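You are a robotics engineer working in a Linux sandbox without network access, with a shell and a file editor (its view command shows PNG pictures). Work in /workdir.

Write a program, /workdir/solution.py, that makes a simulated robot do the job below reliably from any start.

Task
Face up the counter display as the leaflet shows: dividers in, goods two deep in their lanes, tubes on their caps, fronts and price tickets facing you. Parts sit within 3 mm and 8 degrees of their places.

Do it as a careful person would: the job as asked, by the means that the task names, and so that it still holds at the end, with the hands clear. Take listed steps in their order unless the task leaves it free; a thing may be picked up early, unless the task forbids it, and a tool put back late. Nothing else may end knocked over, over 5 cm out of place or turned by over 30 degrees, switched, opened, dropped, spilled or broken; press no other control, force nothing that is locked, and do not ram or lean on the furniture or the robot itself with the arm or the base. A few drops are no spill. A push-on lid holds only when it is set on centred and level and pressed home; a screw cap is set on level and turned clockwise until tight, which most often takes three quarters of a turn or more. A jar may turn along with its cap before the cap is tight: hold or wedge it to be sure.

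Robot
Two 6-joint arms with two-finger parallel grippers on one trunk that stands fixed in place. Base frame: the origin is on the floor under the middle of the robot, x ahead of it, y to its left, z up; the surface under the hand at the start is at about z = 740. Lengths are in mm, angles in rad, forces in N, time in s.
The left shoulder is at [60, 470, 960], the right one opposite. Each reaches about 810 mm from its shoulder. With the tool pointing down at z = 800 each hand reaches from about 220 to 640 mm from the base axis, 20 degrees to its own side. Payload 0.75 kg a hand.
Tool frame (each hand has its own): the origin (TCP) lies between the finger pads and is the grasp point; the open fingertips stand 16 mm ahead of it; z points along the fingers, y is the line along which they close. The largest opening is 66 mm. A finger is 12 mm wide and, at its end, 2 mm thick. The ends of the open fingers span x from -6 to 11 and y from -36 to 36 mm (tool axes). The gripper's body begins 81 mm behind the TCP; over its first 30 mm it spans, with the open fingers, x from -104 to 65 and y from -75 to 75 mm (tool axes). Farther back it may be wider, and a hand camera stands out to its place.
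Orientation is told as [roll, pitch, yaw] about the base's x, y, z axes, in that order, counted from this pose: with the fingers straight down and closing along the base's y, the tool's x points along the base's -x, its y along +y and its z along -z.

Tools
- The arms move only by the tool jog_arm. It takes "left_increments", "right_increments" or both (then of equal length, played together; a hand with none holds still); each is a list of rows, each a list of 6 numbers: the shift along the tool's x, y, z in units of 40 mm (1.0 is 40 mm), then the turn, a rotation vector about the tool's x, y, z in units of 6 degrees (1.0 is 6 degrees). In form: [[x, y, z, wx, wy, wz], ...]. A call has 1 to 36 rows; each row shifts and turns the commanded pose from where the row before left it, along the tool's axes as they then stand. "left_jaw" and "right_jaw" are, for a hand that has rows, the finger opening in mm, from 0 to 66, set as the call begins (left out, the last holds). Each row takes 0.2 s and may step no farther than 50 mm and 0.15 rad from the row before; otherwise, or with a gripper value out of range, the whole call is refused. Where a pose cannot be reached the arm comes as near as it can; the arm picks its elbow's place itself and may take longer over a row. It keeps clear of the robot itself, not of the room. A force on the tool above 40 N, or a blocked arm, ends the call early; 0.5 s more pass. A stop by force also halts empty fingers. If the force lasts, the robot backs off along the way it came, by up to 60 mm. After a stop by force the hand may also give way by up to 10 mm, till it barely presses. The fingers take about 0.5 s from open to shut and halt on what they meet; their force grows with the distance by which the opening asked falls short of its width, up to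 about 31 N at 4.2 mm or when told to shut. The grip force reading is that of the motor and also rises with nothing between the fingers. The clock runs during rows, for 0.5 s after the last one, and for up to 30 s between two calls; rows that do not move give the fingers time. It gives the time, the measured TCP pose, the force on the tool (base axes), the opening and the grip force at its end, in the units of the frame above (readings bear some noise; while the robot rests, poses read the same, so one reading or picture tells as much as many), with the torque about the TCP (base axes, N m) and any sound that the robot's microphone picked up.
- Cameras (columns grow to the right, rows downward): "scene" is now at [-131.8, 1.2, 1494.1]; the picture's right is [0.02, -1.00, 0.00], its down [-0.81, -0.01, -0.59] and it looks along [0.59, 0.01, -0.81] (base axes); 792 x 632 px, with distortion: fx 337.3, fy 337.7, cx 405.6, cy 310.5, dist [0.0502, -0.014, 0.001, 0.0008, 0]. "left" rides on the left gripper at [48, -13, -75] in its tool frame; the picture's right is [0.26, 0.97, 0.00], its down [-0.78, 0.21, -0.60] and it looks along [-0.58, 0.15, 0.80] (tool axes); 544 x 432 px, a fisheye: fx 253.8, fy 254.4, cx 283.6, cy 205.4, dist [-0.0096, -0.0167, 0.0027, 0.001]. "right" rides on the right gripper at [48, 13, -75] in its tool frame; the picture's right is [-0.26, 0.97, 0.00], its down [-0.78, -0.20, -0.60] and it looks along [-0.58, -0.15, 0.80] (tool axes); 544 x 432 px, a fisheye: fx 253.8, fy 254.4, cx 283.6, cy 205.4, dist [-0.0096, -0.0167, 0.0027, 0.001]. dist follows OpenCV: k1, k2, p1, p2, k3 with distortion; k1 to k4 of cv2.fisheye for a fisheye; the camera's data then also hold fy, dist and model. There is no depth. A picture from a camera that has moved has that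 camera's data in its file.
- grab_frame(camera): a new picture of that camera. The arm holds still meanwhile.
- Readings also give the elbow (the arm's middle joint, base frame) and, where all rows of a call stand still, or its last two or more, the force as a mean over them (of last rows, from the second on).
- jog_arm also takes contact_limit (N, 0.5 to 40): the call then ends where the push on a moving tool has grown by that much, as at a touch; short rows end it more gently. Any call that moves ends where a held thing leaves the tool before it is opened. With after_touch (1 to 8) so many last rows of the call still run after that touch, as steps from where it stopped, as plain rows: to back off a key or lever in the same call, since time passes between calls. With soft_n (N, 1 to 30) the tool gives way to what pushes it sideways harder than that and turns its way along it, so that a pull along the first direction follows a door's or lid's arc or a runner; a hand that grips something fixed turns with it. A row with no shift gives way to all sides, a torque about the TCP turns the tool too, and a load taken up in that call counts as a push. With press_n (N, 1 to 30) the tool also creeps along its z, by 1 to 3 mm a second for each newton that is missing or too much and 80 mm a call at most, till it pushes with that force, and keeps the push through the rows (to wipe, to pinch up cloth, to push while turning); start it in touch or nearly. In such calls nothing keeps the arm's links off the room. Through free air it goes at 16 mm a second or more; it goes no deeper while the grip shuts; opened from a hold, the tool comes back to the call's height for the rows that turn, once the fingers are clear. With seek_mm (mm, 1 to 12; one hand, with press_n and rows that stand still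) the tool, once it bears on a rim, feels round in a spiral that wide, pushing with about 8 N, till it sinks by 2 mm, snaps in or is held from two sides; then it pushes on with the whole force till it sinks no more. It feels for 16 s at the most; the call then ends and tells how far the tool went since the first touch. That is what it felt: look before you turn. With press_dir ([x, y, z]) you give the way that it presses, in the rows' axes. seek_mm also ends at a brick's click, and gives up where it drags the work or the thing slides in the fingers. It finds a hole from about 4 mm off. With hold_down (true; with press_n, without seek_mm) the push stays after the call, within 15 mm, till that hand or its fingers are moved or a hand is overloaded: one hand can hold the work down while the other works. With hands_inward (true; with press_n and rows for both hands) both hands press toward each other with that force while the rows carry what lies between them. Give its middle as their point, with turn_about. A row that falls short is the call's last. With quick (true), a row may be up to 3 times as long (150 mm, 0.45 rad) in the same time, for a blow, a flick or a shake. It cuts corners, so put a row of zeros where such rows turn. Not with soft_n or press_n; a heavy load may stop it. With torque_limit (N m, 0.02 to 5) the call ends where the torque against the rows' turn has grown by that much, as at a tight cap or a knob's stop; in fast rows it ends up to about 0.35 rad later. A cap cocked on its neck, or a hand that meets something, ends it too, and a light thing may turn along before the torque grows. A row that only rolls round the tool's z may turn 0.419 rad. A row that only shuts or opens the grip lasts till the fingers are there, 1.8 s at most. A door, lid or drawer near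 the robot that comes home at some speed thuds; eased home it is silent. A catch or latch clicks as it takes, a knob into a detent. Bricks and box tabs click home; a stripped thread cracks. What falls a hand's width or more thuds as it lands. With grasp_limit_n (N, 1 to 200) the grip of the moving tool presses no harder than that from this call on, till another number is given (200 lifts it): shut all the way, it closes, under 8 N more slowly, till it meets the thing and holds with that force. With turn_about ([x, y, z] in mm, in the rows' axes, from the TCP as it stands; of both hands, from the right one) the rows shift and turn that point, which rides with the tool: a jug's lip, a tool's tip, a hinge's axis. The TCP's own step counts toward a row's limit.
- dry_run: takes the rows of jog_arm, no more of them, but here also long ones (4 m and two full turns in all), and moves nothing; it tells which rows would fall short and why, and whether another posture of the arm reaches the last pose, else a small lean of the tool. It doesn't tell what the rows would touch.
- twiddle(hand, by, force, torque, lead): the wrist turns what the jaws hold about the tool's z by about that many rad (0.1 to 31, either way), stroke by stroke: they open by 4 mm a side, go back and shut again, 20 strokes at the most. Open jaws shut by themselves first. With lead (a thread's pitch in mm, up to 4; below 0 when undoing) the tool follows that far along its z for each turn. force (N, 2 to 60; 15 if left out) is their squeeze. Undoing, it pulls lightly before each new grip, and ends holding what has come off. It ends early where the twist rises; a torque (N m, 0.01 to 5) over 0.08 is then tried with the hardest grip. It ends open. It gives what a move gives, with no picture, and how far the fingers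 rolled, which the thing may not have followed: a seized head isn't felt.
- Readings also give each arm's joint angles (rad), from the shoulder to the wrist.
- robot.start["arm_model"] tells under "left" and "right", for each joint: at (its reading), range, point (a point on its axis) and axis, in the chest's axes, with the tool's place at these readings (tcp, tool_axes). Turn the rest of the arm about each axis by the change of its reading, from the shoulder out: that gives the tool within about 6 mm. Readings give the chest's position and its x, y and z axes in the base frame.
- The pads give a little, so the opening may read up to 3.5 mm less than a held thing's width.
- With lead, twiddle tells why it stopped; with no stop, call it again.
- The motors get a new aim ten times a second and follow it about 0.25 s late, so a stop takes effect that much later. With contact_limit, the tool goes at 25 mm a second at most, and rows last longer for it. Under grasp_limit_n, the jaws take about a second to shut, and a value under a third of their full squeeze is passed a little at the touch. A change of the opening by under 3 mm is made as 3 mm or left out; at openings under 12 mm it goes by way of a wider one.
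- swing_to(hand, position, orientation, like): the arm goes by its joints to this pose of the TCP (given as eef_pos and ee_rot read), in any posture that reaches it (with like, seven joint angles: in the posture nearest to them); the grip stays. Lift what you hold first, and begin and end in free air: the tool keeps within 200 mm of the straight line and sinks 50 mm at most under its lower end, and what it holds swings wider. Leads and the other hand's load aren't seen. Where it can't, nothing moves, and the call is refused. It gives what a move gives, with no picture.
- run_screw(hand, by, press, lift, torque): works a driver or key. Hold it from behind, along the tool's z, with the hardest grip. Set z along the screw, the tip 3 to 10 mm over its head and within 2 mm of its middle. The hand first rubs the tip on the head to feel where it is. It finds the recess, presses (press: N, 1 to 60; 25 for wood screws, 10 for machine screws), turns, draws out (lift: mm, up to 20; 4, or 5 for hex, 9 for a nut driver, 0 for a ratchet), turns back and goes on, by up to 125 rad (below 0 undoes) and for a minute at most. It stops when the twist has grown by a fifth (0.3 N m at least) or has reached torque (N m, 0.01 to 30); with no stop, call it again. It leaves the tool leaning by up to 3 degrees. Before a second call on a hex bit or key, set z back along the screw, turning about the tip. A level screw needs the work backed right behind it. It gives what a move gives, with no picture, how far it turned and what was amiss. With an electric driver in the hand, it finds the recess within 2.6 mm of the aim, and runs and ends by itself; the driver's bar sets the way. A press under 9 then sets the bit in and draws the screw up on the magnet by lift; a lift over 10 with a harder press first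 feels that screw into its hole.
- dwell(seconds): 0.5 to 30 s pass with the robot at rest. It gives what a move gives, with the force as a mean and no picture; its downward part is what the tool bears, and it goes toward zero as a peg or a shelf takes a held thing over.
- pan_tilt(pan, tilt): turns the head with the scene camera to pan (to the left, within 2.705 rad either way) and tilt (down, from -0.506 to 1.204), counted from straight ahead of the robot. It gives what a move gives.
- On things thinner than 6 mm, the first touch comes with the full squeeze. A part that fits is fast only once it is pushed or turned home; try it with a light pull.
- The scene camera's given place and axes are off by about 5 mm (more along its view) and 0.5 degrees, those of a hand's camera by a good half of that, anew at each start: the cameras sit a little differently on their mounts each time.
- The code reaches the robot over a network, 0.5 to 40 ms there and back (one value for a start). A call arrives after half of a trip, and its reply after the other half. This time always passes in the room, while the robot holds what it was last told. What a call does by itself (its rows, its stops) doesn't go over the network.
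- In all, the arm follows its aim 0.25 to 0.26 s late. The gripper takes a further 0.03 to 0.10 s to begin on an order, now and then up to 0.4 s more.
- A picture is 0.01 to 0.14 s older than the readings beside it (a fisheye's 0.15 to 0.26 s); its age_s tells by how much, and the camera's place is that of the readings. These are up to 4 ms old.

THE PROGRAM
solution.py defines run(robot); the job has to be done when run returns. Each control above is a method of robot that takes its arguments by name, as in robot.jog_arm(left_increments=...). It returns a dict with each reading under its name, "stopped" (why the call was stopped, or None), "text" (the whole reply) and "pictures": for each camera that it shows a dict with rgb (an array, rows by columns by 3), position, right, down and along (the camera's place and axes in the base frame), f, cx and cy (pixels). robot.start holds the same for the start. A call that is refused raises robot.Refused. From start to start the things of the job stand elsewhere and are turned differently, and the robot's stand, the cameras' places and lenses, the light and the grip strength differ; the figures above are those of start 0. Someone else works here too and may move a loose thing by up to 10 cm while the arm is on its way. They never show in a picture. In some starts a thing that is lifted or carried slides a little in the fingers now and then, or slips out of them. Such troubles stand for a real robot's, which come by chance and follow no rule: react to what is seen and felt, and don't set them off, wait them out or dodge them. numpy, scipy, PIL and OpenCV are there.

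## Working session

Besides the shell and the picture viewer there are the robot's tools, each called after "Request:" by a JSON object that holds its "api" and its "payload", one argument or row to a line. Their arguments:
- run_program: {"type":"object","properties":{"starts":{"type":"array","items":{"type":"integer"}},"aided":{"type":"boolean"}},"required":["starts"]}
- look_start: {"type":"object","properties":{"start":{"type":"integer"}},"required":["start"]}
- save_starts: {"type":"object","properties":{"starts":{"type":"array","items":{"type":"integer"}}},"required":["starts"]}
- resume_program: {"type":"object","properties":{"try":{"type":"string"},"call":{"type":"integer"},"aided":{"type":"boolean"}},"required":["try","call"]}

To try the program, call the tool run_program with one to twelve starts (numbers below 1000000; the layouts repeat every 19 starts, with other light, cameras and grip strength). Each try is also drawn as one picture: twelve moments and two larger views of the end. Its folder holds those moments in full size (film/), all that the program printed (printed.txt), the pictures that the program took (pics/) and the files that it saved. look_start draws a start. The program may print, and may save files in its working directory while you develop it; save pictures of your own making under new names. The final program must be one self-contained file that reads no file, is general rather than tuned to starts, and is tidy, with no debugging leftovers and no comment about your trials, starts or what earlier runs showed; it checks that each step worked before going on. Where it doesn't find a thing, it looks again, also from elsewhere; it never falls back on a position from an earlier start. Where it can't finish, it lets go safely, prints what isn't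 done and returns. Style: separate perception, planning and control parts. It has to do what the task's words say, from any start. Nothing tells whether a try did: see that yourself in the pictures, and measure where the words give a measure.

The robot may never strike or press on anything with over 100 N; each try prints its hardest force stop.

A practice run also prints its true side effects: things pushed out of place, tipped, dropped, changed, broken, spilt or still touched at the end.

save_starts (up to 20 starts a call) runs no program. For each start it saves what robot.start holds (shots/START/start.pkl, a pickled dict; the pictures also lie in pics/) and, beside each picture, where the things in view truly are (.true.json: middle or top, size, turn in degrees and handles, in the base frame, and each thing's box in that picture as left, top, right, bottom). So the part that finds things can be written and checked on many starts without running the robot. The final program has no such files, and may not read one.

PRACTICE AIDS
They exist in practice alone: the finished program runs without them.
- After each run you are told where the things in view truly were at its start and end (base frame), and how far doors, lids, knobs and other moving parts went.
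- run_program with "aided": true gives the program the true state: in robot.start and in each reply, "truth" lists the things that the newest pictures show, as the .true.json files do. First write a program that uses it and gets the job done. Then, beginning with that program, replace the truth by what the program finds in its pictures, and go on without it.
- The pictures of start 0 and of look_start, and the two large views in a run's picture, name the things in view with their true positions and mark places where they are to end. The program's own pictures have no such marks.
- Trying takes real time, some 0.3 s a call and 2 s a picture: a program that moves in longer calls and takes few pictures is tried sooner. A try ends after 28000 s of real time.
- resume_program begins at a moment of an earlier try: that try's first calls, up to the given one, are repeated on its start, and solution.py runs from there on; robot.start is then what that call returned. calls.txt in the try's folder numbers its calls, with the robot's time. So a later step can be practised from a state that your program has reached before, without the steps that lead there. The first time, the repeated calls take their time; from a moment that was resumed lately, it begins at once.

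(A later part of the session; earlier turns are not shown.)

```bash
cd /workdir && cat src/d_belief.py src/d_finder.py
```

```text
# ======================================================================
# Perception: what is where
# ======================================================================

RESTING = np.array([1, 1, 0.02, 0.0003, 0.0003, 0.015])
SLOTTED = np.array([0.2, 0.5, 0.6, 0.015, 0.025, 0.004])
FREE = np.array([1, 1, 1, 0.015, 0.015, 0.015])
PINCHED = np.array([1, 0.25, 1, 0.004, 0.02, 0.004])
BARELY_SEEN, FAIRLY_SEEN, WELL_SEEN, PLAINLY_SEEN = 0.28, 0.38, 0.5, 0.7
MOST_ASKEW, TURN_PER_MM = 6 * DEG, 2.3 * DEG
PICTURE_NOISE = np.array([0.12, 0.12, 0.12, 0.001, 0.001, 0.001])


def freedom(thing):
    """The ways in which a thing may have moved a little: on its foot or side, in a slot, or between the fingers."""
    if thing.carrier is None:
        rocks = thing.has_fallen or thing.place and thing.place.depth
        return np.diag(SLOTTED if thing.kind in TICKETS else FREE if rocks else RESTING)
    lever = np.cross(np.eye(3), thing.local[:3, 3]).T
    return np.block([[np.eye(3), lever], [np.zeros((3, 3)), np.eye(3)]]) * PINCHED


class Belief:
    """A Kalman filter over all that is uncertain. Each owner keeps its own mean and is nudged from here."""

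    def __init__(self):
        self.rows, self.covariance = {}, np.zeros((0, 0))

    def reset(self, owner, spread):
        if owner not in self.rows:
            self.rows[owner] = len(self.covariance) + np.arange(len(spread))
            self.covariance = np.pad(self.covariance, (0, len(spread)))
        self.loosen(owner, spread, np.zeros(len(spread)))

    def loosen(self, owner, spread, keep=None):
        """Add doubt, given as standard deviations or as a matrix whose columns are ways to move."""
        rows = self.rows[owner]
        if keep is not None:
            self.covariance[rows] *= keep[:, None]
            self.covariance[:, rows] *= keep
        modes = np.diag(spread) if spread.ndim == 1 else spread
        self.covariance[np.ix_(rows, rows)] += modes @ modes.T

    def project(self, slopes):
        """The map from the state to the owners' pose errors, and their covariance as one picture sees them."""
        projection = np.zeros((6 * len(slopes), len(self.covariance)))
        for index, (owner, slope) in enumerate(slopes.items()):
            projection[6 * index:6 * index + 6, self.rows[owner]] = slope
        return projection, projection @ self.covariance @ projection.T + np.diag(np.tile(PICTURE_NOISE ** 2, len(slopes)))

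    def absorb(self, projection, before, fit):
        gain = np.linalg.solve(before, projection @ self.covariance).T
        self.covariance -= gain @ (before - fit.covariance) @ gain.T
        self.covariance = (self.covariance + self.covariance.T) / 2
        step = gain @ fit.x
        for owner, rows in self.rows.items():
            owner.nudge(step[rows])


class HandSense:
    """Where a hand and its camera truly are: the motors' readings plus errors learned from pictures.

    The errors are the joints' zeros, their bending under load, a shift and turn of the tool, a shift and
    tilt of the shoulder, and a passing part that is forgotten as the arm moves.
    """
    DOUBT = np.r_[0.012, 0.012, 0.018, 0.04, 0.03, 0.05, 0.001, 0.005, 0.006, 0.006, [1.0] * 3, [0.004] * 3,
                  [2.5] * 3, [0.002] * 2, 0.0015, 0.0015, 0.002, 0.003, 0.003, 0.003]
    range, learns = 430.0, True

    def __init__(self, hand, belief):
        self.name, self.model, self.belief = hand, Kinematics(hand), belief
        self.errors, self.payload = np.zeros(len(self.DOUBT)), 0.0
        self.motors = self.last_seen = np.zeros(6)
        self.body = Body(hand_shape(WIDE_OPEN), pose())
        self.mount = pose()
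        belief.reset(self, self.DOUBT)

    def effects(self, q):
        """How each error shows in the joint angles."""
        tool, slope, none = self.model.tool(q), self.model.jacobian(q), np.zeros((3, 3))
        tilts = np.vstack([np.cross(np.eye(3)[:2], tool[:3, 3] - self.model.shoulder).T, np.eye(3)[:, :2]])
        twists = np.c_[np.block([[tool[:3, :3], none], [none, tool[:3, :3]]]), np.eye(6)[:, :3], tilts]
        weighted = slope.T * [1, 1, 1, 4e4, 4e4, 4e4]
        return np.c_[np.eye(6), np.diag(self.model.torques(q, self.payload))[:, 1:5],
                     np.linalg.solve(weighted @ slope + 30 * np.eye(6), weighted @ twists), np.eye(6)]

    def motors_for(self, q):
        """The readings at which the arm truly has a posture."""
        return q - self.effects(q) @ self.errors

    def update(self):
        self.q = self.motors
        for _ in range(2):
            self.q = self.motors + self.q - self.motors_for(self.q)
        self.body.local = self.model.tool(self.q)

    def nudge(self, step):
        self.errors += step
        self.update()

    def age(self):
        """Forget the passing errors as far as the arm has moved since its last picture."""
        keep = np.ones(len(self.DOUBT))
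        keep[-6:] = 0.97 * np.exp(-np.linalg.norm(self.motors - self.last_seen) / 0.6)
        self.belief.loosen(self, self.DOUBT * np.sqrt(1.00002 - keep ** 2), keep)
        self.last_seen = self.motors
        self.nudge(self.errors * (keep - 1))

    def slope(self):
        return self.model.jacobian(self.q) @ self.effects(self.q)

    def bodies(self, q=None):
        """The arm and its fingers as they are, or as they would be in a posture."""
        if q is None:
            return [self.model.body(self.q), self.body]
        return [self.model.body(q), Body(self.body.shape, self.model.tool(q))]

    def find_mount(self, picture, reading):
        """Place the camera on the hand by the open fingers in its picture."""
        view, fingers = View(picture), Body(hand_shape(WIDE_OPEN), pose())
        view.gain = np.full(3, 190 / np.percentile(view.rgb, 85))
        told = inverse(reading) @ view.pose

        def place(x):
            view.pose = nudged(told, x)
        align([(view, [fingers], [fingers])], place, np.diag(np.repeat([2.0, 0.003], 3) ** 2), 0, (2, 1.5, 1, 0.5, 0.2, 0))
        self.mount = view.pose


class HeadSense:
    """Where the scene camera truly is. Once it no longer learns, its pictures only tell whether things are still there."""
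    name, mount, range, learns = "scene", pose(), np.inf, True

    def __init__(self, view, belief):
        self.body = Body(Shape([block((-1, 1), (-1, 1), (-9, -8), BLACK, False)]), view.pose)
        self.nudge = self.body.nudge
        belief.reset(self, np.repeat([5.0, 0.009], 3))

    def age(self):
        pass

    @staticmethod
    def slope():
        return np.eye(6)


class Scene:
    """The display, the things and the rest of the table as the pictures have shown them."""

    def __init__(self):
        self.belief = Belief()
        self.hands = [HandSense(hand, self.belief) for hand in SIDES]
        self.display = Body(DISPLAY, standing(380, 0, TABLE_Z))
        self.table = Body(TABLE, pose(), self.display)
        self.backdrop = [Body(CARTONS, pose(), self.display)]
        self.things = [Thing(kind.shape, pose(), kind=kind, missing=True) for kind in STOCK]

    def bodies(self, but=()):
        """All that has to be kept clear of."""
        return [body for body in [self.display, self.table] + self.backdrop + self.things if body not in but]

    def present(self, but=()):
        """All that pictures should show."""
        return self.bodies([*but] + [thing for thing in self.things if thing.missing]) + [ROBOT_BASE]

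    def where(self, place):
        return self.display.pose @ place.local

    def offset(self, thing):
        """The pose of a placed thing, counted from its place."""
        return inverse(self.where(thing.place)) @ thing.pose

    def lean(self, thing):
        """How far the middle of a placed thing is behind that of its place."""
        return (transform(self.offset(thing), thing.shape.centre) - thing.shape.centre)[0]

    def sits_well(self, thing, tolerance=3.0):
        """Whether a placed thing is within so many mm of its place and as nearly square. A groove holds a divider in line."""
        off = self.offset(thing)
        turn = abs(wrap(yaw_of(off), thing.kind.period))
        if thing.kind in GOODS:
            return tilt_of(off) < MOST_ASKEW and max(np.linalg.norm(off[:2, 3]), turn / TURN_PER_MM) < tolerance
        return max(turn, tilt_of(off)) < MOST_ASKEW and off[2, 3] < 2.5 and (thing.kind is DIVIDER or abs(self.lean(thing)) < tolerance)

    def settle(self, body, at, spread):
        """Believe a body to be at a pose, within so many mm, whatever was believed before."""
        body.local = at
        self.belief.reset(body, spread * (freedom(body) if isinstance(body, Thing) else RESTING * [1, 1, 1, 1, 1, 0.15]))

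    def take(self, thing, sense, grasp, twist):
        """Believe a thing to be in a hand: shifted to the fingers' middle and, unless it is round, lying flat on them."""
        thing.hand_over(sense.body)
        local = thing.local @ standing(0, 0, 0, twist)
        pinch = transform(local, grasp.pose[:3, 3])
        swivel = np.zeros(3) if thing.kind.round else np.cross(local[:3, :3] @ grasp.pose[:3, 1], (0, 1, 0))
        thing.local = nudged(local, np.r_[0, -pinch[1], 0, swivel], pinch)
        thing.place, thing.votes, thing.looks, sense.payload = None, None, 0, thing.kind.mass
        self.belief.reset(thing, 1.5 * freedom(thing))

    def leave(self, thing, sense, at, place):
        """Believe a thing to have left a hand and to rest at a pose."""
        thing.carrier, thing.place, sense.payload = None, place, 0.0
        self.settle(thing, at, 2)

    def fit(self, sense, view, tracked, bodies, search):
        """Align a picture with the models; the scene itself stays as it is."""
        senses = [sense] + [hand for hand in self.hands if hand is not sense and any(b.carrier is hand.body for b in tracked)]
        movers = [each.body for each in senses] + tracked
        origins = [body.local for body in movers]
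        projection, covariance = self.belief.project({each: each.slope() for each in senses} | {body: np.eye(6) for body in tracked})

        def place(x):
            for body, origin, step in zip(movers, origins, x.reshape(-1, 6)):
                body.local = nudged(origin, step)
            view.pose = sense.body.pose @ sense.mount
        fit = align([(view, tracked, bodies)], place, covariance, search, (1, 0.6, 0.3, 0.15, 0, 0) if search else (2.2, 1, 0.4, 0, 0))
        place(0 * fit.x)
        return projection, covariance, fit

    def is_near_grooves(self, thing):
        """Whether a thing is a divider in or low over the deck, where its edges and the grooves' look alike."""
        foot = transform(inverse(self.display.pose), thing.pose[:3, 3])
        return thing.kind is DIVIDER and foot[2] > 10 and DISPLAY.hull.distance(foot) < 30

    def can_track(self, body, sense, view):
        """A held tube is too near its hand's camera, and a divider near the grooves must not be seen edge-on."""
        if body is not self.display and self.is_near_grooves(body):
            return abs(transform(inverse(body.pose), view.pose[:3, 3])[1]) > 60
        return body.carrier is not sense.body or not body.kind.round

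    def observe(self, sense, view, others=()):
        """Learn from a picture. Gives for each body that should show clearly how well it does."""
        sense.age()
        view.pose = sense.body.pose @ sense.mount
        bodies = self.present() + [sense.body, *others]
        balance(view, bodies)
        near = [b for b in [self.display] + [thing for thing in self.things if sense.learns or thing.is_loose]
                if b in bodies and np.linalg.norm(b.centre - view.pose[:3, 3]) < sense.range + b.shape.radius]
        tracked = [b for b in near if self.can_track(b, sense, view) and len(expected_edges(view, b, bodies).points) >= 10]
        for body in tracked:
            if body is not self.display:
                self.belief.loosen(body, 0.15 * freedom(body))
        seen = {}
        while tracked:
            tries = [self.fit(sense, view, tracked, bodies, 0)]
            if overall(tries[0][2]) < 0.6:
                tries.append(self.fit(sense, view, tracked, bodies, 40))
            projection, covariance, fit = max(tries, key=lambda result: overall(result[2]))
            seen.update({b: fit.support[b] for b in tracked if fit.count[b] >= 20})
            if not sense.learns:
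                break
            if min(fit.support.values()) >= FAIRLY_SEEN:
                self.belief.absorb(projection, covariance, fit)
                break
            tracked = [b for b in tracked if fit.support[b] >= FAIRLY_SEEN]
        view.pose = sense.body.pose @ sense.mount
        return seen


def overall(fit):
    return sum(fit.support[b] * n for b, n in fit.count.items()) / max(sum(fit.count.values()), 1)


# ======================================================================
# Perception: finding things
# ======================================================================

CLEAR_LEAD, PRINT_LEAD = 3000.0, 400.0
CLOSE_RANGE, LOOKS_AROUND = 480.0, 4
SLIDING = np.array([1, 0, 1, 0, 1, 0])
SLOT_LEANS = np.arange(-20, 21, 5) * DEG
BARE_TABLE = Body(Shape([block((200, 1000), (-1000, 1000), (700, TABLE_Z), TABLE_COLOUR)]), pose())


def spot_grid(xs, ys, step):
    return corners(np.arange(xs[0], xs[1] + 1, step), np.arange(ys[0], ys[1] + 1, step), (0,))


def facing_share(view, thing):
    """How squarely a camera looks at a thing's front or back: 1 from straight ahead, 0 from edge-on."""
    return abs(unit(transform(inverse(thing.pose), view.pose[:3, 3]) - thing.shape.centre)[0])


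def print_lead(thing):
    """By how much their prints speak for the way round that goods are believed to be."""
    return thing.facing[0] - thing.facing[1:].max() if thing.kind in GOODS else np.inf


def is_sure(thing):
    """Whether a thing has been seen from close by, and no other way of turning it fits the pictures nearly as well."""
    if thing.missing or not thing.confirmed or print_lead(thing) < PRINT_LEAD:
        return False
    if thing.votes is None:
        return True
    count = len(thing.votes)
    rivals = np.abs(wrap(np.arange(count) - np.argmax(thing.votes), count)) > 2
    return thing.votes.max() - thing.votes[rivals].max() > CLEAR_LEAD


def is_doubtful(thing):
    """Whether looks from all sides have not borne out a find, so that the thing may well be elsewhere."""
    return thing.is_loose and not thing.confirmed and thing.looks >= LOOKS_AROUND


def bears_out(search, kind, at, rival=0.0):
    """Whether a thing found by its colours has room at that pose, and its edges show there, clearly better than a rival's."""
    body = Thing(kind.shape, at, kind=kind)

    def place(x):
        body.local = nudged(at, x)
    fit = align([(search.view, [body], search.bodies + [body])], place, (4 * freedom(body) * [1, 1, 1, 1, 1, 2]) ** 2)
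    return fit.support[body] >= max(FAIRLY_SEEN, rival + 0.15) and kind.cloud.clearance(body.pose, search.bodies, 5) > -5


class Finder:
    """Finds the display and the things in pictures, and notices when a thing is no longer where it was."""

    def __init__(self, scene):
        self.scene = scene

    def find_display(self, sense, view):
        """Look for the display, and the leaflet behind it, in a picture of the whole table."""
        scene = self.scene
        balance(view, [Body(TABLE, standing(380, 0, TABLE_Z))])
        spots = spot_grid((260, 520), (-460, 460), 20) + TABLE_Z * UP
        found = Search(view).against([BARE_TABLE]).locate(DISPLAY, spots, pose(turn_z(np.linspace(-0.3, 0.3, 7))), 20)
        scene.settle(scene.display, found.pose, 15)
        if found.quality < 2 or scene.observe(sense, view).get(scene.display, 0) < 0.6:
            return False
        spots = transform(scene.display.pose, spot_grid((340, 560), (-260, 260), 20))
        found = Search(view).against(scene.present()).locate(LEAFLET, spots, pose(turn_z(np.linspace(-0.45, 0.45, 15))), 20)
        leaflet = Body(LEAFLET, found.pose)

        def place(x):
            leaflet.local = nudged(found.pose, x)
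        align([(view, [leaflet], scene.present() + [leaflet])], place, np.diag((12 * RESTING * [1, 1, 1, 1, 1, 0.3]) ** 2))
        leaflet.hand_over(scene.display)
        scene.backdrop.append(leaflet)
        return True

    def look(self, sense, view, others=(), suspect=None, only=False, thorough=False):
        """Learn from a picture. Loose things that fit it badly are checked on; if thorough, all that are not sure.

        The suspect may have shifted more than usual; with only, no other thing is checked on.
        """
        scene, search = self.scene, Search(view)
        seen = scene.observe(sense, view, others)
        before = [(thing.local, thing.missing) for thing in scene.things]
        for thing in [suspect] if only else sorted(scene.things, key=lambda thing: thing.missing):
            around, support = scene.present(but=[thing]) + [sense.body, *others], seen.get(thing)
            if thing is suspect and seen.get(thing, 1) < PLAINLY_SEEN:
                support = self.refit(view, thing, around, support)
            if thing.is_loose and (seen.get(thing, 1) < WELL_SEEN and support < WELL_SEEN or thorough and not is_sure(thing)):
                self.check(search.against(around), thing, support)
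            elif thing is suspect and thing in seen and thing.place is thing.carrier is None and support < BARELY_SEEN:
                thing.missing, thing.looks = True, 0
            if thing.missing and (thorough or thing in seen) or thorough and is_doubtful(thing):
                (self.seek_ticket if thing.kind in TICKETS else self.seek)(search.against(around), thing)
        if any(thing.local is not local or thing.missing != missing for thing, (local, missing) in zip(scene.things, before)):
            seen = scene.observe(sense, view, others)
        for thing in scene.things:
            if view.fisheye and seen.get(thing, 0) >= FAIRLY_SEEN and np.linalg.norm(thing.centre - view.pose[:3, 3]) < CLOSE_RANGE:
                thing.confirmed |= seen[thing] >= WELL_SEEN
                thing.was_seen |= thing.confirmed
                if thing.carrier is None and print_lead(thing) < 6 * PRINT_LEAD:
                    self.face(view, thing, scene.present() + [sense.body, *others])
        return seen

    def refit(self, view, thing, around, support):
        """Fit a thing anew, up to a centimetre off or slid farther down in the fingers, and give its support.

        It is believed there if that clearly betters the support that it has. A ticket seen edge-on would fit in many ways.
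        """
        if thing.kind in TICKETS and facing_share(view, thing) < 0.5:
            return support
        origin, modes, bodies, fits = thing.local, freedom(thing), around + [thing], {}
        due = max(len(expected_edges(view, thing, bodies).points), 25)

        def fit_from(start, handicap):
            def place(x):
                thing.local = nudged(start, x)
            fit = align([(view, [thing], bodies)], place, 4 * modes @ modes.T)
            fits[fit.support[thing] * min(fit.count[thing] / due, 1) - handicap] = thing.local

        def fit_around(middle, ways):
            thing.local = middle
            for step in list(likely_steps(view, expected_edges(view, thing, bodies), 12 * modes * ways)):
                fit_from(nudged(middle, step), 0.11)

        fit_from(origin, 0)
        if thing.carrier is None:
            fit_around(origin, 1)
        elif not self.scene.is_near_grooves(thing):
            fit_around(origin, SLIDING)
            if max(support, *fits) < 0.6 and thing.kind not in TICKETS:
                fit_around(shifted(origin, -20 * thing.carrier.pose[2, :3]), SLIDING)
        best, thing.local = max(fits), origin
        if best < max(support + 0.06, FAIRLY_SEEN):
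            return support
        self.scene.settle(thing, fits[best], 2)
        return best

    @staticmethod
    def face(view, thing, bodies):
        """Weigh by its prints which way round a thing is, and believe it to be the likeliest way."""
        if facing_share(view, thing) < 0.3:
            return
        ways = thing.local @ thing.kind.twins[:len(thing.facing)]
        for index, way in enumerate(ways):
            thing.local = way
            thing.facing[index] += print_evidence(view, thing, bodies)
        best = np.argmax(thing.facing) if print_lead(thing) < -PRINT_LEAD / 2 else 0
        thing.local, thing.facing = ways[best], thing.facing[np.arange(len(ways)) ^ best]

    def adopt(self, thing, at, votes, spread=5.0):
        """Believe a thing to be where a search has found it, which a closer look has yet to confirm."""
        thing.missing, thing.confirmed, thing.place, thing.looks = False, False, None, 0
        self.scene.settle(thing, at, spread)
        thing.votes, thing.facing = votes, np.zeros(len(thing.stance))

    def check(self, search, thing, support):
        """Weigh how a loose thing is turned and whether it was moved. support: how well its edges fit, if any show."""
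        gain, shown, whole = search.score(thing.shape, thing.pose, 2500)
        if shown < 0.45 * whole or search.view.fisheye and np.linalg.norm(thing.centre - search.view.pose[:3, 3]) > 1.3 * CLOSE_RANGE:
            return
        span, looks = 24 if support is None or support < WELL_SEEN else 4, thing.looks
        found = search.locate(thing.shape, thing.spot + spot_grid((-span, span), (-span, span), 8), thing.stance, 8)
        moved = np.linalg.norm(transform(found.pose, thing.shape.centre) - thing.centre) > 10 or thing.turn_from(found.pose) > 0.4
        if (span > 4 and (moved or not thing.confirmed) and found.gains.max() > max(gain + CLEAR_LEAD, 0.5 * shown)
                and bears_out(search, thing.kind, found.pose, thing.confirmed * (support or 0))):
            self.adopt(thing, found.pose, found.gains.max(0))
        elif gain < 0.5 * shown and (not thing.confirmed if support is None else support < BARELY_SEEN):
            thing.missing, looks = True, 0
        elif thing.votes is not None:
            thing.votes = thing.votes + found.gains.max(0)
            yaw = np.argmax(thing.votes)
            best = found.poses[np.argmax(found.gains[:, yaw]), yaw]
            if thing.turn_from(best) > 0.4:
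                self.adopt(thing, best, thing.votes)
        thing.looks = looks

    def seek_ticket(self, search, thing):
        """Look for a ticket in the rack, and for a lost one also in its slot. It faces forward there, and may lean."""
        place = next(place for place in PLACES if place.kind is thing.kind)
        seats = self.scene.display.pose @ np.array([place.local, *standing(0, np.array(RACK_Y), RACK_Z)])
        seat, lean = (a.ravel() for a in np.meshgrid(np.arange(not thing.was_seen, len(seats)), SLOT_LEANS))
        poses = seats[seat] @ pose(turn_y(lean), 6 * UP) @ pose(None, -6 * UP)
        gains, shown, whole = search.score(thing.shape, poses, 2500)
        best = np.argmax(gains - 0.3 * CLEAR_LEAD * (lean != 0))
        if (gains[best] > 1.5 * shown[best] and shown[best] > 0.35 * whole[best]
                and facing_share(search.view, Body(thing.shape, seats[seat[best]])) > 0.35):
            self.adopt(thing, poses[best], None, 2 if lean[best] or not seat[best] else 1)
            thing.place = None if seat[best] else place

    def seek(self, search, thing):
        """Look all over the table for a missing or doubtful thing. What has been seen and lost may have fallen over."""
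        scene, shape, finds = self.scene, thing.shape, []
        spots = spot_grid((TABLE_X[0] + 12, 420), (TABLE_Y[0] + 12, TABLE_Y[1] - 12), 10)
        spots = transform(scene.display.pose, spots[DISPLAY.hull.distance(spots + 10 * UP) > 6])
        if not thing.missing:
            spots = spots[np.linalg.norm(spots - thing.spot, axis=1) > 60]
        for ways in thing.kind.stances[:None if thing.was_seen else 1]:
            middle = transform(ways[0, 0], shape.centre)
            at, shown = search.lookup(spots[:, None] + np.c_[[0.3, 1.0, 1.4, 1.7]] * middle)
            likely = spots[(search.surprise[at] * shown).max(1) > 3]
            for _ in range(3):
                found = search.locate(shape, likely, ways, 10) if len(likely) else None
                if found is None or found.quality < 1.5:
                    break
                if found.share > (0.35 if thing.missing else 0.55) and bears_out(search, thing.kind, found.pose):
                    finds.append(found)
                    break
                likely = likely[np.linalg.norm((likely - transform(found.pose, shape.centre))[:, :2], axis=1) > 40]
        if finds:
            found = max(finds, key=lambda find: find.gains.max())
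            self.adopt(thing, found.pose, found.gains.max(0))
```

```bash
cd /workdir && cat src/f_plans.py
```

```text
# ======================================================================
# Planning: which hand takes what, how, and by way of which spots
# ======================================================================

MODELS = tuple(Kinematics(hand) for hand in SIDES)
MARGIN = np.array([0.1, 0.05, 0.17, 0.1, 0.1, 0.1])
EASY_TORQUE = 10.7
STANDOFF, HOP_COST, ORDER_WEIGHT = 90.0, 5.0, 2.5
LIFTS = (30.0, 56.0, 112.0)
TWISTS = np.array([-50, -35, -18, 18, 35, 50]) * DEG
SURE_TWIST = 20 * DEG
TICKET_LEANS = np.array([12, 15, 18, 21, 24]) * DEG
PUSH_LEANS = np.arange(15, 36, 3) * DEG
TICKET_BITE = 3.5
GRIP, OUTSIDE, ABOVE, GATE = 0, 4, 6, 8
SIGHT_LINES = 4000
HAND_CORNERS = np.vstack([solid.points for solid in finger_solids(WIDE_OPEN)] + gripper_parts("left"))
ANY_THING = Shape([block(TABLE_X, TABLE_Y, (0, 205))])


def stations(tools, lift):
    """Tool poses on the empty hand's way from a grasp (up to OUTSIDE) and on the loaded hand's (up to GATE)."""
    back = np.array([0, 12, 28, 55, STANDOFF, 0, 0, 25, 50])[:, None]
    up = np.array([0, 0, 0, 0, 0, 0.5, 1, 1, 1])[:, None] * lift
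    return shifted(tools[..., None, :, :], up * UP - back * tools[..., None, :3, 2])


def reach(tools, payload, caution=1.0):
    """Postures for rows of tool poses, by arm and wrist bend, and the strain of each row on joint limits and shoulder."""
    q = np.swapaxes(np.stack([model.solve(tools) for model in MODELS]), -2, -3)
    room = np.minimum(q - JOINT_LOW, JOINT_HIGH - q).min(-2) / MARGIN
    room[..., 4] = np.minimum(room[..., 4], np.abs(q[..., 4]).min(-1) / 0.25)
    easy = (room.min(-1) > caution) & (np.ptp(q, axis=-2).max(-1) < 1.5 - 0.3 * caution)
    strain = np.where(easy, np.sum(np.maximum(room, 1) ** -2.0, -1), np.inf)
    strain[easy] += (2 * np.maximum(MODELS[0].torques(q[easy, GRIP], payload)[:, 1] - EASY_TORQUE, 0)) ** 2
    return q, strain


@dataclass
class Visit:
    """A hand's visit to a pose of a thing: the postures at its stations, and how the thing is lifted and twisted."""
    arm: Kinematics
    pose: np.ndarray
    lift: float
    twist: float
    postures: np.ndarray

    @property
    def grip(self):
        """The tool's pose at the grasp, counted from the thing."""
        return inverse(self.pose) @ self.arm.tool(self.postures[GRIP])


def swept(thing, visit):
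    """The postures that mark out the room an arm takes as it puts a thing down; it leans farther to push a ticket home."""
    postures, push = visit.postures[[GRIP, OUTSIDE, ABOVE, GATE]], None
    if thing.kind in TICKETS:
        lean = np.arcsin(abs(visit.arm.tool(postures[0])[2, 1]))
        leaning = visit.pose @ pose(turn_y(lean - PUSH_LEANS[-1])) @ visit.grip
        push = visit.arm.track(stations(leaning, 0)[:OUTSIDE + 1], postures[0])
    return postures if push is None else np.vstack([postures, push[[GRIP, OUTSIDE]]])


class Access:
    """The cheapest known visits to take or leave a thing somewhere, by arm, grasp and wrist bend.

    Visits that are much like a shunned one cost more.
    """

    def __init__(self, kind, shunned=()):
        self.kind, self.shunned = kind, shunned
        self.costs = np.full((2, len(kind.grasps), 2), np.inf)
        self.visits = np.empty(self.costs.shape, object)

    @property
    def least(self):
        return self.costs.min()

    @property
    def best(self):
        return self.visits.flat[np.argmin(self.costs)]

    def add(self, at, lift, bodies, twist=0.0, extra=0.0, caution=1.0):
        """Try all grasps on the thing at a pose, and keep the visits that are cheaper than those known."""
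        kind, at_turned = self.kind, at @ standing(0, 0, 0, twist)
        things = [body for body in bodies if isinstance(body, Thing)]
        if kind.cloud.clearance(at, things, 5) < -6:
            return self
        tried = np.flatnonzero([grasp.steers or not twist for grasp in kind.grasps])
        q, costs = reach(stations(at_turned @ kind.tools[tried], lift), kind.mass, caution)
        costs += extra + np.array([kind.grasps[i].cost / 2 for i in tried])[:, None]
        for visit in self.shunned:
            arm = MODELS.index(visit.arm)
            apart = np.linalg.norm((q[arm, :, :, GRIP] - visit.postures[GRIP]) * JOINT_WEIGHT, axis=-1)
            costs[arm] += 4 * np.exp(-np.nan_to_num(apart / 0.25) ** 2)
        gaps = np.array([WIDE_OPEN if twist else kind.grasps[i].gap for i in tried])
        loose = [thing for thing in things if thing.is_loose]
        fixed = [body for body in bodies if body not in loose]
        needed = min(1.5, kind.cloud.clearance(shifted(at, 3 * UP), bodies, 5) - 0.7) - 2 * (1 - caution)
        for arm, gap in itertools.product(range(2), set(gaps)):
            row, bend = np.nonzero((costs[arm] < self.costs[arm, tried]) & (gaps == gap)[:, None])
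            if not len(row):
                continue
            ways, grasp = q[arm, row, bend], tried[row]
            room = np.minimum(*[Mover(MODELS[arm], group, gap).clearance(ways.reshape(-1, 6), 25 + more) - more
                                for group, more in ((fixed, 0), (loose, 4 * caution))]).reshape(len(ways), -1).min(1)
            tools = MODELS[arm].tool(ways[:, [GRIP, ABOVE - 1, ABOVE, ABOVE + 1, GATE]])
            shut = hand_cloud(MODELS[arm].hand, round(min(kind.grasps[i].width for i in grasp)))
            room = np.minimum(room, shut.clearance(tools, things, 25).min(1))
            carried = tools[:, 1:] @ inverse(kind.tools[grasp, None])
            free = (kind.cloud.clearance(carried, bodies, 5).min(1) > needed) & (room > 3.5 * caution)
            total = costs[arm, row, bend] + np.where(free, (9.5 / np.maximum(room, 1)) ** 3, np.inf)
            total[free] += self.grazing(carried[free, 1], carried[free, -1], things)
            for k in np.flatnonzero(total < self.costs[arm, grasp, bend]):
                index = arm, grasp[k], bend[k]
                self.costs[index], self.visits[index] = total[k], Visit(MODELS[arm], at, lift, twist, ways[k])
        return self

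    def grazing(self, lifted, drawn_back, things):
        """The cost of each way on which the thing, once lifted, passes closer by other things than it was."""
        room = self.kind.cloud.clearance(np.linspace(lifted, drawn_back, 6), things, 11) if len(lifted) else np.zeros((1, 0))
        return ((room[0] - room.min(0)) / 4) ** 3


@dataclass
class Hop:
    """One carry of a thing: into its place, or else to a spot on the table, with a visit to the place ahead.

    A hop that only nudges leaves the thing where it is.
    """
    thing: Thing
    place: Place
    grasp: Grasp
    source: Visit
    target: Visit
    cost: float
    ahead: Visit = None
    nudges: bool = False


class Planner:
    def __init__(self, scene, rng):
        self.scene, self.rng = scene, rng
        self.spot_tables, self.entry_costs, self.shunned = {}, {}, []

    def exit(self, thing, bodies):
        """The ways to take a thing from where it is."""
        access = Access(thing.kind.fallen if thing.has_fallen else thing.kind, self.shunned)
        local = transform(inverse(self.scene.display.pose), thing.centre)
        steers = any(grasp.steers for grasp in access.kind.grasps) and tilt_of(thing.pose) < 0.1
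        for lift in LIFTS if DISPLAY.hull.distance(local) < 110 else LIFTS[:1]:
            access.add(thing.pose, lift, bodies, extra=(lift - LIFTS[0]) / 200)
            for twist in TWISTS if steers and access.least > 0.9 else ():
                access.add(thing.pose, lift, bodies, twist, 1 + (twist / 0.6) ** 2 + (lift - LIFTS[0]) / 200)
        return access

    def entry(self, place, bodies, kind=None, caution=1.0):
        """The ways to put a thing into its place. A ticket has to go in leaning, for the goods stand close behind."""
        access, at = Access(kind or place.kind, self.shunned), self.scene.where(place)
        if place.kind in TICKETS:
            for lean in TICKET_LEANS:
                leaning = at @ pose(turn_y(-lean), (place.depth - TICKET_BITE) * UP)
                access.add(leaning, place.lift, bodies, extra=(lean / 0.2) ** 2, caution=caution)
        else:
            for yaw in np.arange(0, 2 * np.pi - 0.1, place.kind.period):
                access.add(at @ standing(0, 0, 0, yaw), place.lift, bodies, caution=caution)
        return access

    def nudge(self, thing):
        """A hop that lays the open fingertips around the top of a ticket which leans in its slot."""
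        access, bodies, top = Access(thing.kind, self.shunned), self.scene.bodies(but=[thing]), (TICKET_PINCH_Z + 6) * UP
        for lean in PUSH_LEANS:
            around = pose(self.scene.where(thing.place)[:3, :3] @ turn_y(-lean), transform(thing.pose, top)) @ pose(None, -top)
            access.add(around, thing.place.lift, bodies, extra=((lean - PUSH_LEANS.mean()) / 0.1) ** 2)
        if np.isinf(access.least):
            return None
        visit, grasp = replace(access.best, pose=thing.pose), thing.kind.grasps[np.argmin(access.costs.min((0, 2)))]
        return Hop(thing, thing.place, grasp, visit, visit, access.least, nudges=True)

    def spots(self, kind):
        """Poses all over the table, for fallen goods also lying ones, and the strain of each by arm and grasp."""
        if kind not in self.spot_tables:
            x, y, yaw = self.rng.uniform((TABLE_X[0] + 25, -560, -np.pi), (300, 560, np.pi), (5000, 3)).T
            x[::3] = self.rng.uniform(TABLE_X[0] + 25, -30, len(x[::3]))
            poses = self.scene.table.pose @ standing(x, y, 0, yaw)
            if kind.grasps is kind.cross_grasps:
                poses = poses @ self.rng.choice(np.concatenate([ways.reshape(-1, 4, 4) for ways in kind.stances]), len(poses))
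            poses = poses[(np.abs(poses[:, 1, 3]) < 480) & (self.room_at(kind, poses, [self.scene.display]) > 12)][:1800]
            strain = np.concatenate([self.strain_at(kind, part) for part in batches(poses, 60)], 1)
            self.spot_tables[kind] = poses, np.moveaxis(strain, 0, 1) + [grasp.cost / 2 for grasp in kind.grasps]
        return self.spot_tables[kind]

    def strain_at(self, kind, poses):
        """How hard a thing is to reach on the bare table, by arm, pose and grasp."""
        tools = poses[:, None] @ kind.tools
        lowest = tools[..., 2, 3] + (tools[..., 2, :3] @ HAND_CORNERS.T).min(-1)
        strain = reach(stations(tools, LIFTS[0])[:, :, [GRIP, OUTSIDE]], kind.mass)[1].min(-1)
        return np.where(lowest > self.scene.table.pose[2, 3] + 3.5, strain, np.inf)

    def room_at(self, kind, poses, bodies):
        """How far a thing standing at each pose would be from other bodies and from the table's edge."""
        inside = transform(inverse(self.scene.table.pose) @ poses, kind.shape.hull.points)
        edge = np.minimum(inside[..., 0] - TABLE_X[0], TABLE_Y[1] - np.abs(inside[..., 1])).min(1)
        return np.minimum(edge, kind.cloud.clearance(poses, [b for b in bodies if b is not self.scene.table], 70))

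    def hop(self, thing, place, source, target, onward=0.0):
        """The best single carry between two accesses that does not tip the thing far on its way."""
        costs, hops = source.costs[..., None] + target.costs[:, :, None], []
        for arm, index, first, second in np.argwhere(np.isfinite(costs) & (costs < costs.min() + 6)):
            grasp, visits = source.kind.grasps[index], (source.visits[arm, index, first], target.visits[arm, index, second])
            way = np.linspace(*(visit.postures[GATE] for visit in visits), 9)
            tilts = tilt_of(MODELS[arm].tool(way) @ inverse(grasp.pose))
            swing = (tilts.max() - tilts[[0, -1]].max()) / (0.3 if grasp.steers else 0.55)
            cost = costs[arm, index, first, second] + 0.25 * np.linalg.norm((way[-1] - way[0]) * JOINT_WEIGHT) + swing ** 2
            if swing < 2 and not (place and abs(visits[0].twist) > SURE_TWIST):
                hops.append(Hop(thing, place, grasp, *visits, cost + onward))
        return min(hops, key=lambda hop: hop.cost, default=None)

    def relay(self, thing, source, finish, bodies, allowed=None):
        """The first hop of the cheapest chain of spots. finish: the last hop's cost by arm and grasp.

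        With allowed, a test of spots, the thing is only to be set aside on one that passes it.
        """
        poses, strain = self.spots(source.kind)
        room = self.room_at(thing.kind, poses, bodies)
        crowding = np.where((room > 14) & (allowed is None or allowed(poses)), (25 / np.maximum(room, 1)) ** 2, np.inf)
        poses, strain, crowding = (values[np.isfinite(crowding)] for values in (poses, strain, crowding))
        walk = np.linalg.norm(poses[:, :3, 3] - thing.pose[:3, 3], axis=1) / 400
        start, checked = source.costs.min(-1), {}
        for _ in range(80 if len(poses) else 0):
            last = (strain + finish).min((1, 2)) + crowding
            middle = strain + last[:, None, None] + HOP_COST
            before = (strain + middle.min(0)).min((1, 2)) + crowding
            onward = np.minimum(last, before)
            if allowed is not None:
                onward = crowding + 0.5 * np.minimum(onward, 20)
            total = (strain + start).min((1, 2)) + onward + walk
            chain = [np.argmin(total)]
            if np.isinf(total[chain[0]]):
                return None
            if allowed is None and before[chain[0]] < last[chain[0]]:
                chain.append(np.argmin((middle + strain[chain[0]]).min((1, 2))))
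            unchecked = [spot for spot in chain if spot not in checked]
            if unchecked:
                checked[unchecked[0]] = Access(source.kind, self.shunned).add(poses[unchecked[0]], LIFTS[0], bodies)
                strain[unchecked[0]] = np.maximum(checked[unchecked[0]].costs.min(-1) - 0.3, 0)
                continue
            hop = self.hop(thing, None, source, checked[chain[0]], onward[chain[0]] + HOP_COST)
            if hop is not None:
                return hop
            crowding[chain[0]] = np.inf
        return None

    def stand_up(self, thing):
        """The first hop of a way to stand fallen goods on the table again; they may have to be laid down another way first."""
        def upright(poses):
            return tilt_of(poses) < 0.1
        bodies = self.scene.bodies(but=[thing])
        source, (poses, strain) = self.exit(thing, bodies), self.spots(thing.kind.fallen)
        finish = strain[upright(poses)].min(0)
        hops = self.relay(thing, source, finish, bodies, upright), self.relay(thing, source, finish + HOP_COST, bodies)
        return min(filter(None, hops), key=lambda hop: hop.cost, default=None)

    def outlook(self, filled, waiting):
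        """The least cost of entering all waiting places, in the best order, once others are filled."""
        costs = []
        for place in waiting:
            beside = frozenset(p for p in filled if np.linalg.norm(p.local[:2, 3] - place.local[:2, 3]) < 125)
            if (place, beside) not in self.entry_costs:
                bodies = [self.scene.display, *self.scene.backdrop] + [Body(p.kind.shape, self.scene.where(p)) for p in beside]
                self.entry_costs[place, beside] = self.entry(place, bodies).costs.min(initial=40)
            costs.append(self.entry_costs[place, beside] + self.outlook(filled | {place}, waiting - {place}))
        return min(costs, default=0.0)

    def first_hops(self, jobs, ignored=()):
        """For pairs of a thing and a place, the first hop of a way that brings it there; cheapest first."""
        filled, waiting = {thing.place for thing in self.scene.things} - {None}, {place for _, place in jobs}
        hops, others = [], []
        for thing, place in jobs:
            bodies = self.scene.bodies(but=(thing, *ignored))
            source, target = self.exit(thing, bodies), self.entry(place, bodies)
            if np.isinf(source.least + target.least):
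                continue
            later = ORDER_WEIGHT * self.outlook(filled | {place}, waiting - {place}) + (ORDER_WEIGHT - 1) * target.least
            hops += filter(None, [self.hop(thing, place, source, target, later)])
            if thing.kind not in TICKETS:
                others.append((source.least + target.least + later, thing, source, target, later, bodies))
        for least, thing, source, target, later, bodies in sorted(others, key=lambda job: job[0]):
            if least + HOP_COST + 2 < min((hop.cost for hop in hops), default=np.inf):
                hop = self.relay(thing, source, target.costs.min(-1) + later, bodies)
                hops += [replace(hop, ahead=target.best)] if hop else []
        return sorted(hops, key=lambda hop: hop.cost)

    def aside(self, thing, keep_off):
        """A hop that sets a thing down in the open, well away from some points."""
        bodies = self.scene.bodies(but=[thing])
        source, place = self.exit(thing, bodies), next(p for p in PLACES[::-1] if p.kind is thing.kind)

        def allowed(poses):
            x, y, _ = transform(inverse(self.scene.display.pose), poses[:, :3, 3]).T
            apart = np.linalg.norm(poses[:, None, :2, 3] - keep_off[:, :2], axis=-1).min(1)
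            return (apart > 150) & ((x < 0) | (np.abs(y) > 300))
        return self.relay(thing, source, self.entry(place, [self.scene.display], source.kind).costs.min(-1), bodies, allowed)

    def clearing_hop(self, wanted):
        """A hop that sets aside a loose thing which is in the way of a wanted hop, or of the one after it."""
        visits = [visit for visit in (wanted.source, wanted.target, wanted.ahead) if visit]
        room = {thing: min(Mover(visit.arm, [thing]).clearance(visit.postures).min() for visit in visits)
                for thing in self.scene.things if thing.is_loose and thing is not wanted.thing}
        blockers = sorted((thing for thing in room if room[thing] < 13), key=room.get)
        links = [visit.arm.links(visit.postures) for visit in visits]
        passed = np.vstack([np.linspace(wrists, tools[:, :3, 3], 5).reshape(-1, 3) for _, wrists, tools, _ in links])
        hop = next(filter(None, (self.aside(thing, passed) for thing in blockers)), None)
        return hop and replace(hop, cost=wanted.cost + len(blockers) * (HOP_COST + 1))

    def shut_in(self):
        """The loose goods that would be hard to take once the rows are filled."""
        scene = self.scene
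        bare = [scene.display, scene.table, *scene.backdrop]
        rows = [Body(place.kind.shape, scene.where(place)) for place in PLACES if place.kind in GOODS]
        near = [thing for thing in scene.things if thing.is_loose and thing.kind in GOODS
                and np.linalg.norm(transform(inverse(scene.display.pose), thing.pose[:3, 3]) - (200, 0, 0)) < 290]
        return [thing for thing in near if self.exit(thing, bare + rows).least > self.exit(thing, bare).least + 4]

    def next_hop(self, jobs):
        """The best next move toward the jobs; None if nothing can be done."""
        hops = self.first_hops(jobs)
        best = hops[0].cost if hops else np.inf
        if jobs[0][1].step == 2:
            for thing in self.shut_in():
                own = [hop for hop in hops if hop.thing is thing]
                hop = own[0] if own and own[0].cost < best + HOP_COST else self.aside(thing, thing.pose[None, :3, 3])
                if hop is not None:
                    return hop
        filled = {thing.place for thing in self.scene.things} - {None}
        if best > ORDER_WEIGHT * self.outlook(filled, {place for _, place in jobs}) + HOP_COST + 3:
            for wanted in self.first_hops(jobs, [thing for thing in self.scene.things if thing.is_loose])[:3]:
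                if wanted.cost + HOP_COST + 1 < min((hop.cost for hop in hops), default=np.inf):
                    hops += filter(None, [self.clearing_hop(wanted)])
        return min(hops, key=lambda hop: hop.cost, default=None)

    def onward(self, hop, q):
        """How a hop goes on from a posture, with the thing as it really sits in the fingers: as planned, or else to any spot.

        A ticket does not stand by itself.
        """
        thing, bodies = hop.thing, self.scene.bodies(but=[hop.thing])
        kind = replace(thing.kind, grasps=[replace(hop.grasp, pose=inverse(thing.local))])
        source, here = Access(kind), (MODELS.index(hop.source.arm), 0, int(q[4] < 0))
        source.costs[here], source.visits[here] = 0, replace(hop.source, postures=np.tile(q, (GATE + 1, 1)))
        if hop.place:
            target = self.entry(hop.place, bodies, kind, 0.5)
        else:
            target = Access(kind).add(hop.target.pose, hop.target.lift, bodies, caution=0.5)
        planned = self.hop(thing, hop.place, source, target)
        if planned or thing.kind in TICKETS:
            return planned
        return self.relay(thing, source, np.zeros((2, 1)), bodies, lambda poses: np.ones(len(poses), bool))

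    def viewpoints(self, sense, point, around, tilt, far):
        """Postures from which a hand's camera sees a point along some of the lines of sight given by angles and length."""
        sight = turn_z(around) @ turn_y(np.pi - tilt) @ turn_z(self.rng.uniform(-np.pi, np.pi, SIGHT_LINES))
        cameras = pose(sight @ turn_x(self.rng.uniform(-0.35, 0.05, SIGHT_LINES)), point - far[:, None] * sight[..., 2])
        q = sense.model.solve(cameras @ inverse(sense.mount))
        q = q[(sense.model.slack(q) > 0.12) & (np.abs(q[..., 4]) > 0.3)]
        return q, (sense.model.tool(q) @ sense.mount)[:, :3, 3]

    def first_free(self, sense, postures, others=()):
        """The first of some postures that keeps well clear of the scene, and above all things while any is still about."""
        scene = self.scene
        about = any(thing.missing or thing.is_loose for thing in scene.things)
        mover = Mover(sense.model, [*scene.bodies(), *others] + about * [Body(ANY_THING, scene.table.pose)])
        for part in batches(postures, 100):
            free = part[mover.clearance(part, 30) >= 30] if len(part) else part
            if len(free):
                return free[0]
        return None

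    def vantage(self, sense, point, distance=280.0, azimuth=None):
        """A posture close to its present one from which a hand's camera sees a point."""
        draw = partial(self.rng.uniform, size=SIGHT_LINES)
        around = draw(-np.pi, np.pi) if azimuth is None else azimuth + draw(-0.4, 0.4)
        q, eyes = self.viewpoints(sense, point, around, draw(0 if azimuth is None else 0.55, 0.95), draw(0.75, 1.7) * distance)
        cost = np.linalg.norm((q - sense.q) * JOINT_WEIGHT, axis=-1) + 2 * np.abs(np.linalg.norm(eyes - point, axis=1) / distance - 1)
        return self.first_free(sense, q[np.argsort(cost)])

    def lookout(self, sense, holder, thing, visit):
        """A posture from which the idle hand's camera sees much of a thing as it is put down, across the holding fingers."""
        draw, point = partial(self.rng.uniform, size=SIGHT_LINES), transform(visit.pose, thing.shape.centre)
        q, eyes = self.viewpoints(sense, point, draw(-np.pi, np.pi), draw(0.5, 1.35), draw(0.5, 1) * sense.range)
        arms = [holder.bodies(posture) for posture in swept(thing, visit)]
        points, normals, _, _ = thing.shape.swatches
        blinds, far, shown = self.scene.present(but=[thing]) + arms[0], np.linalg.norm(eyes - point, axis=1), np.zeros(len(q))
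        for start, normal in zip(transform(visit.pose, points[:60]), normals[:60] @ visit.pose[:3, :3].T):
            rays = unit(eyes - start)
            depths = [b.shape.hull.cast(transform(inverse(b.pose), start), rays @ b.pose[:3, :3])[0] for b in blinds]
            shown += (np.min(depths, 0) > far) * np.maximum(rays @ normal, 0) / 60
        worth = shown / far * (0.3 + np.abs(unit(eyes - point) @ visit.arm.tool(visit.postures[GRIP])[:3, 1]))
        order = np.argsort(0.15 * np.linalg.norm((q - sense.q) * JOINT_WEIGHT, axis=-1) - np.log(worth + 1e-9))
        return self.first_free(sense, q[order[shown[order] > 0.04]], sum(arms, []))
```

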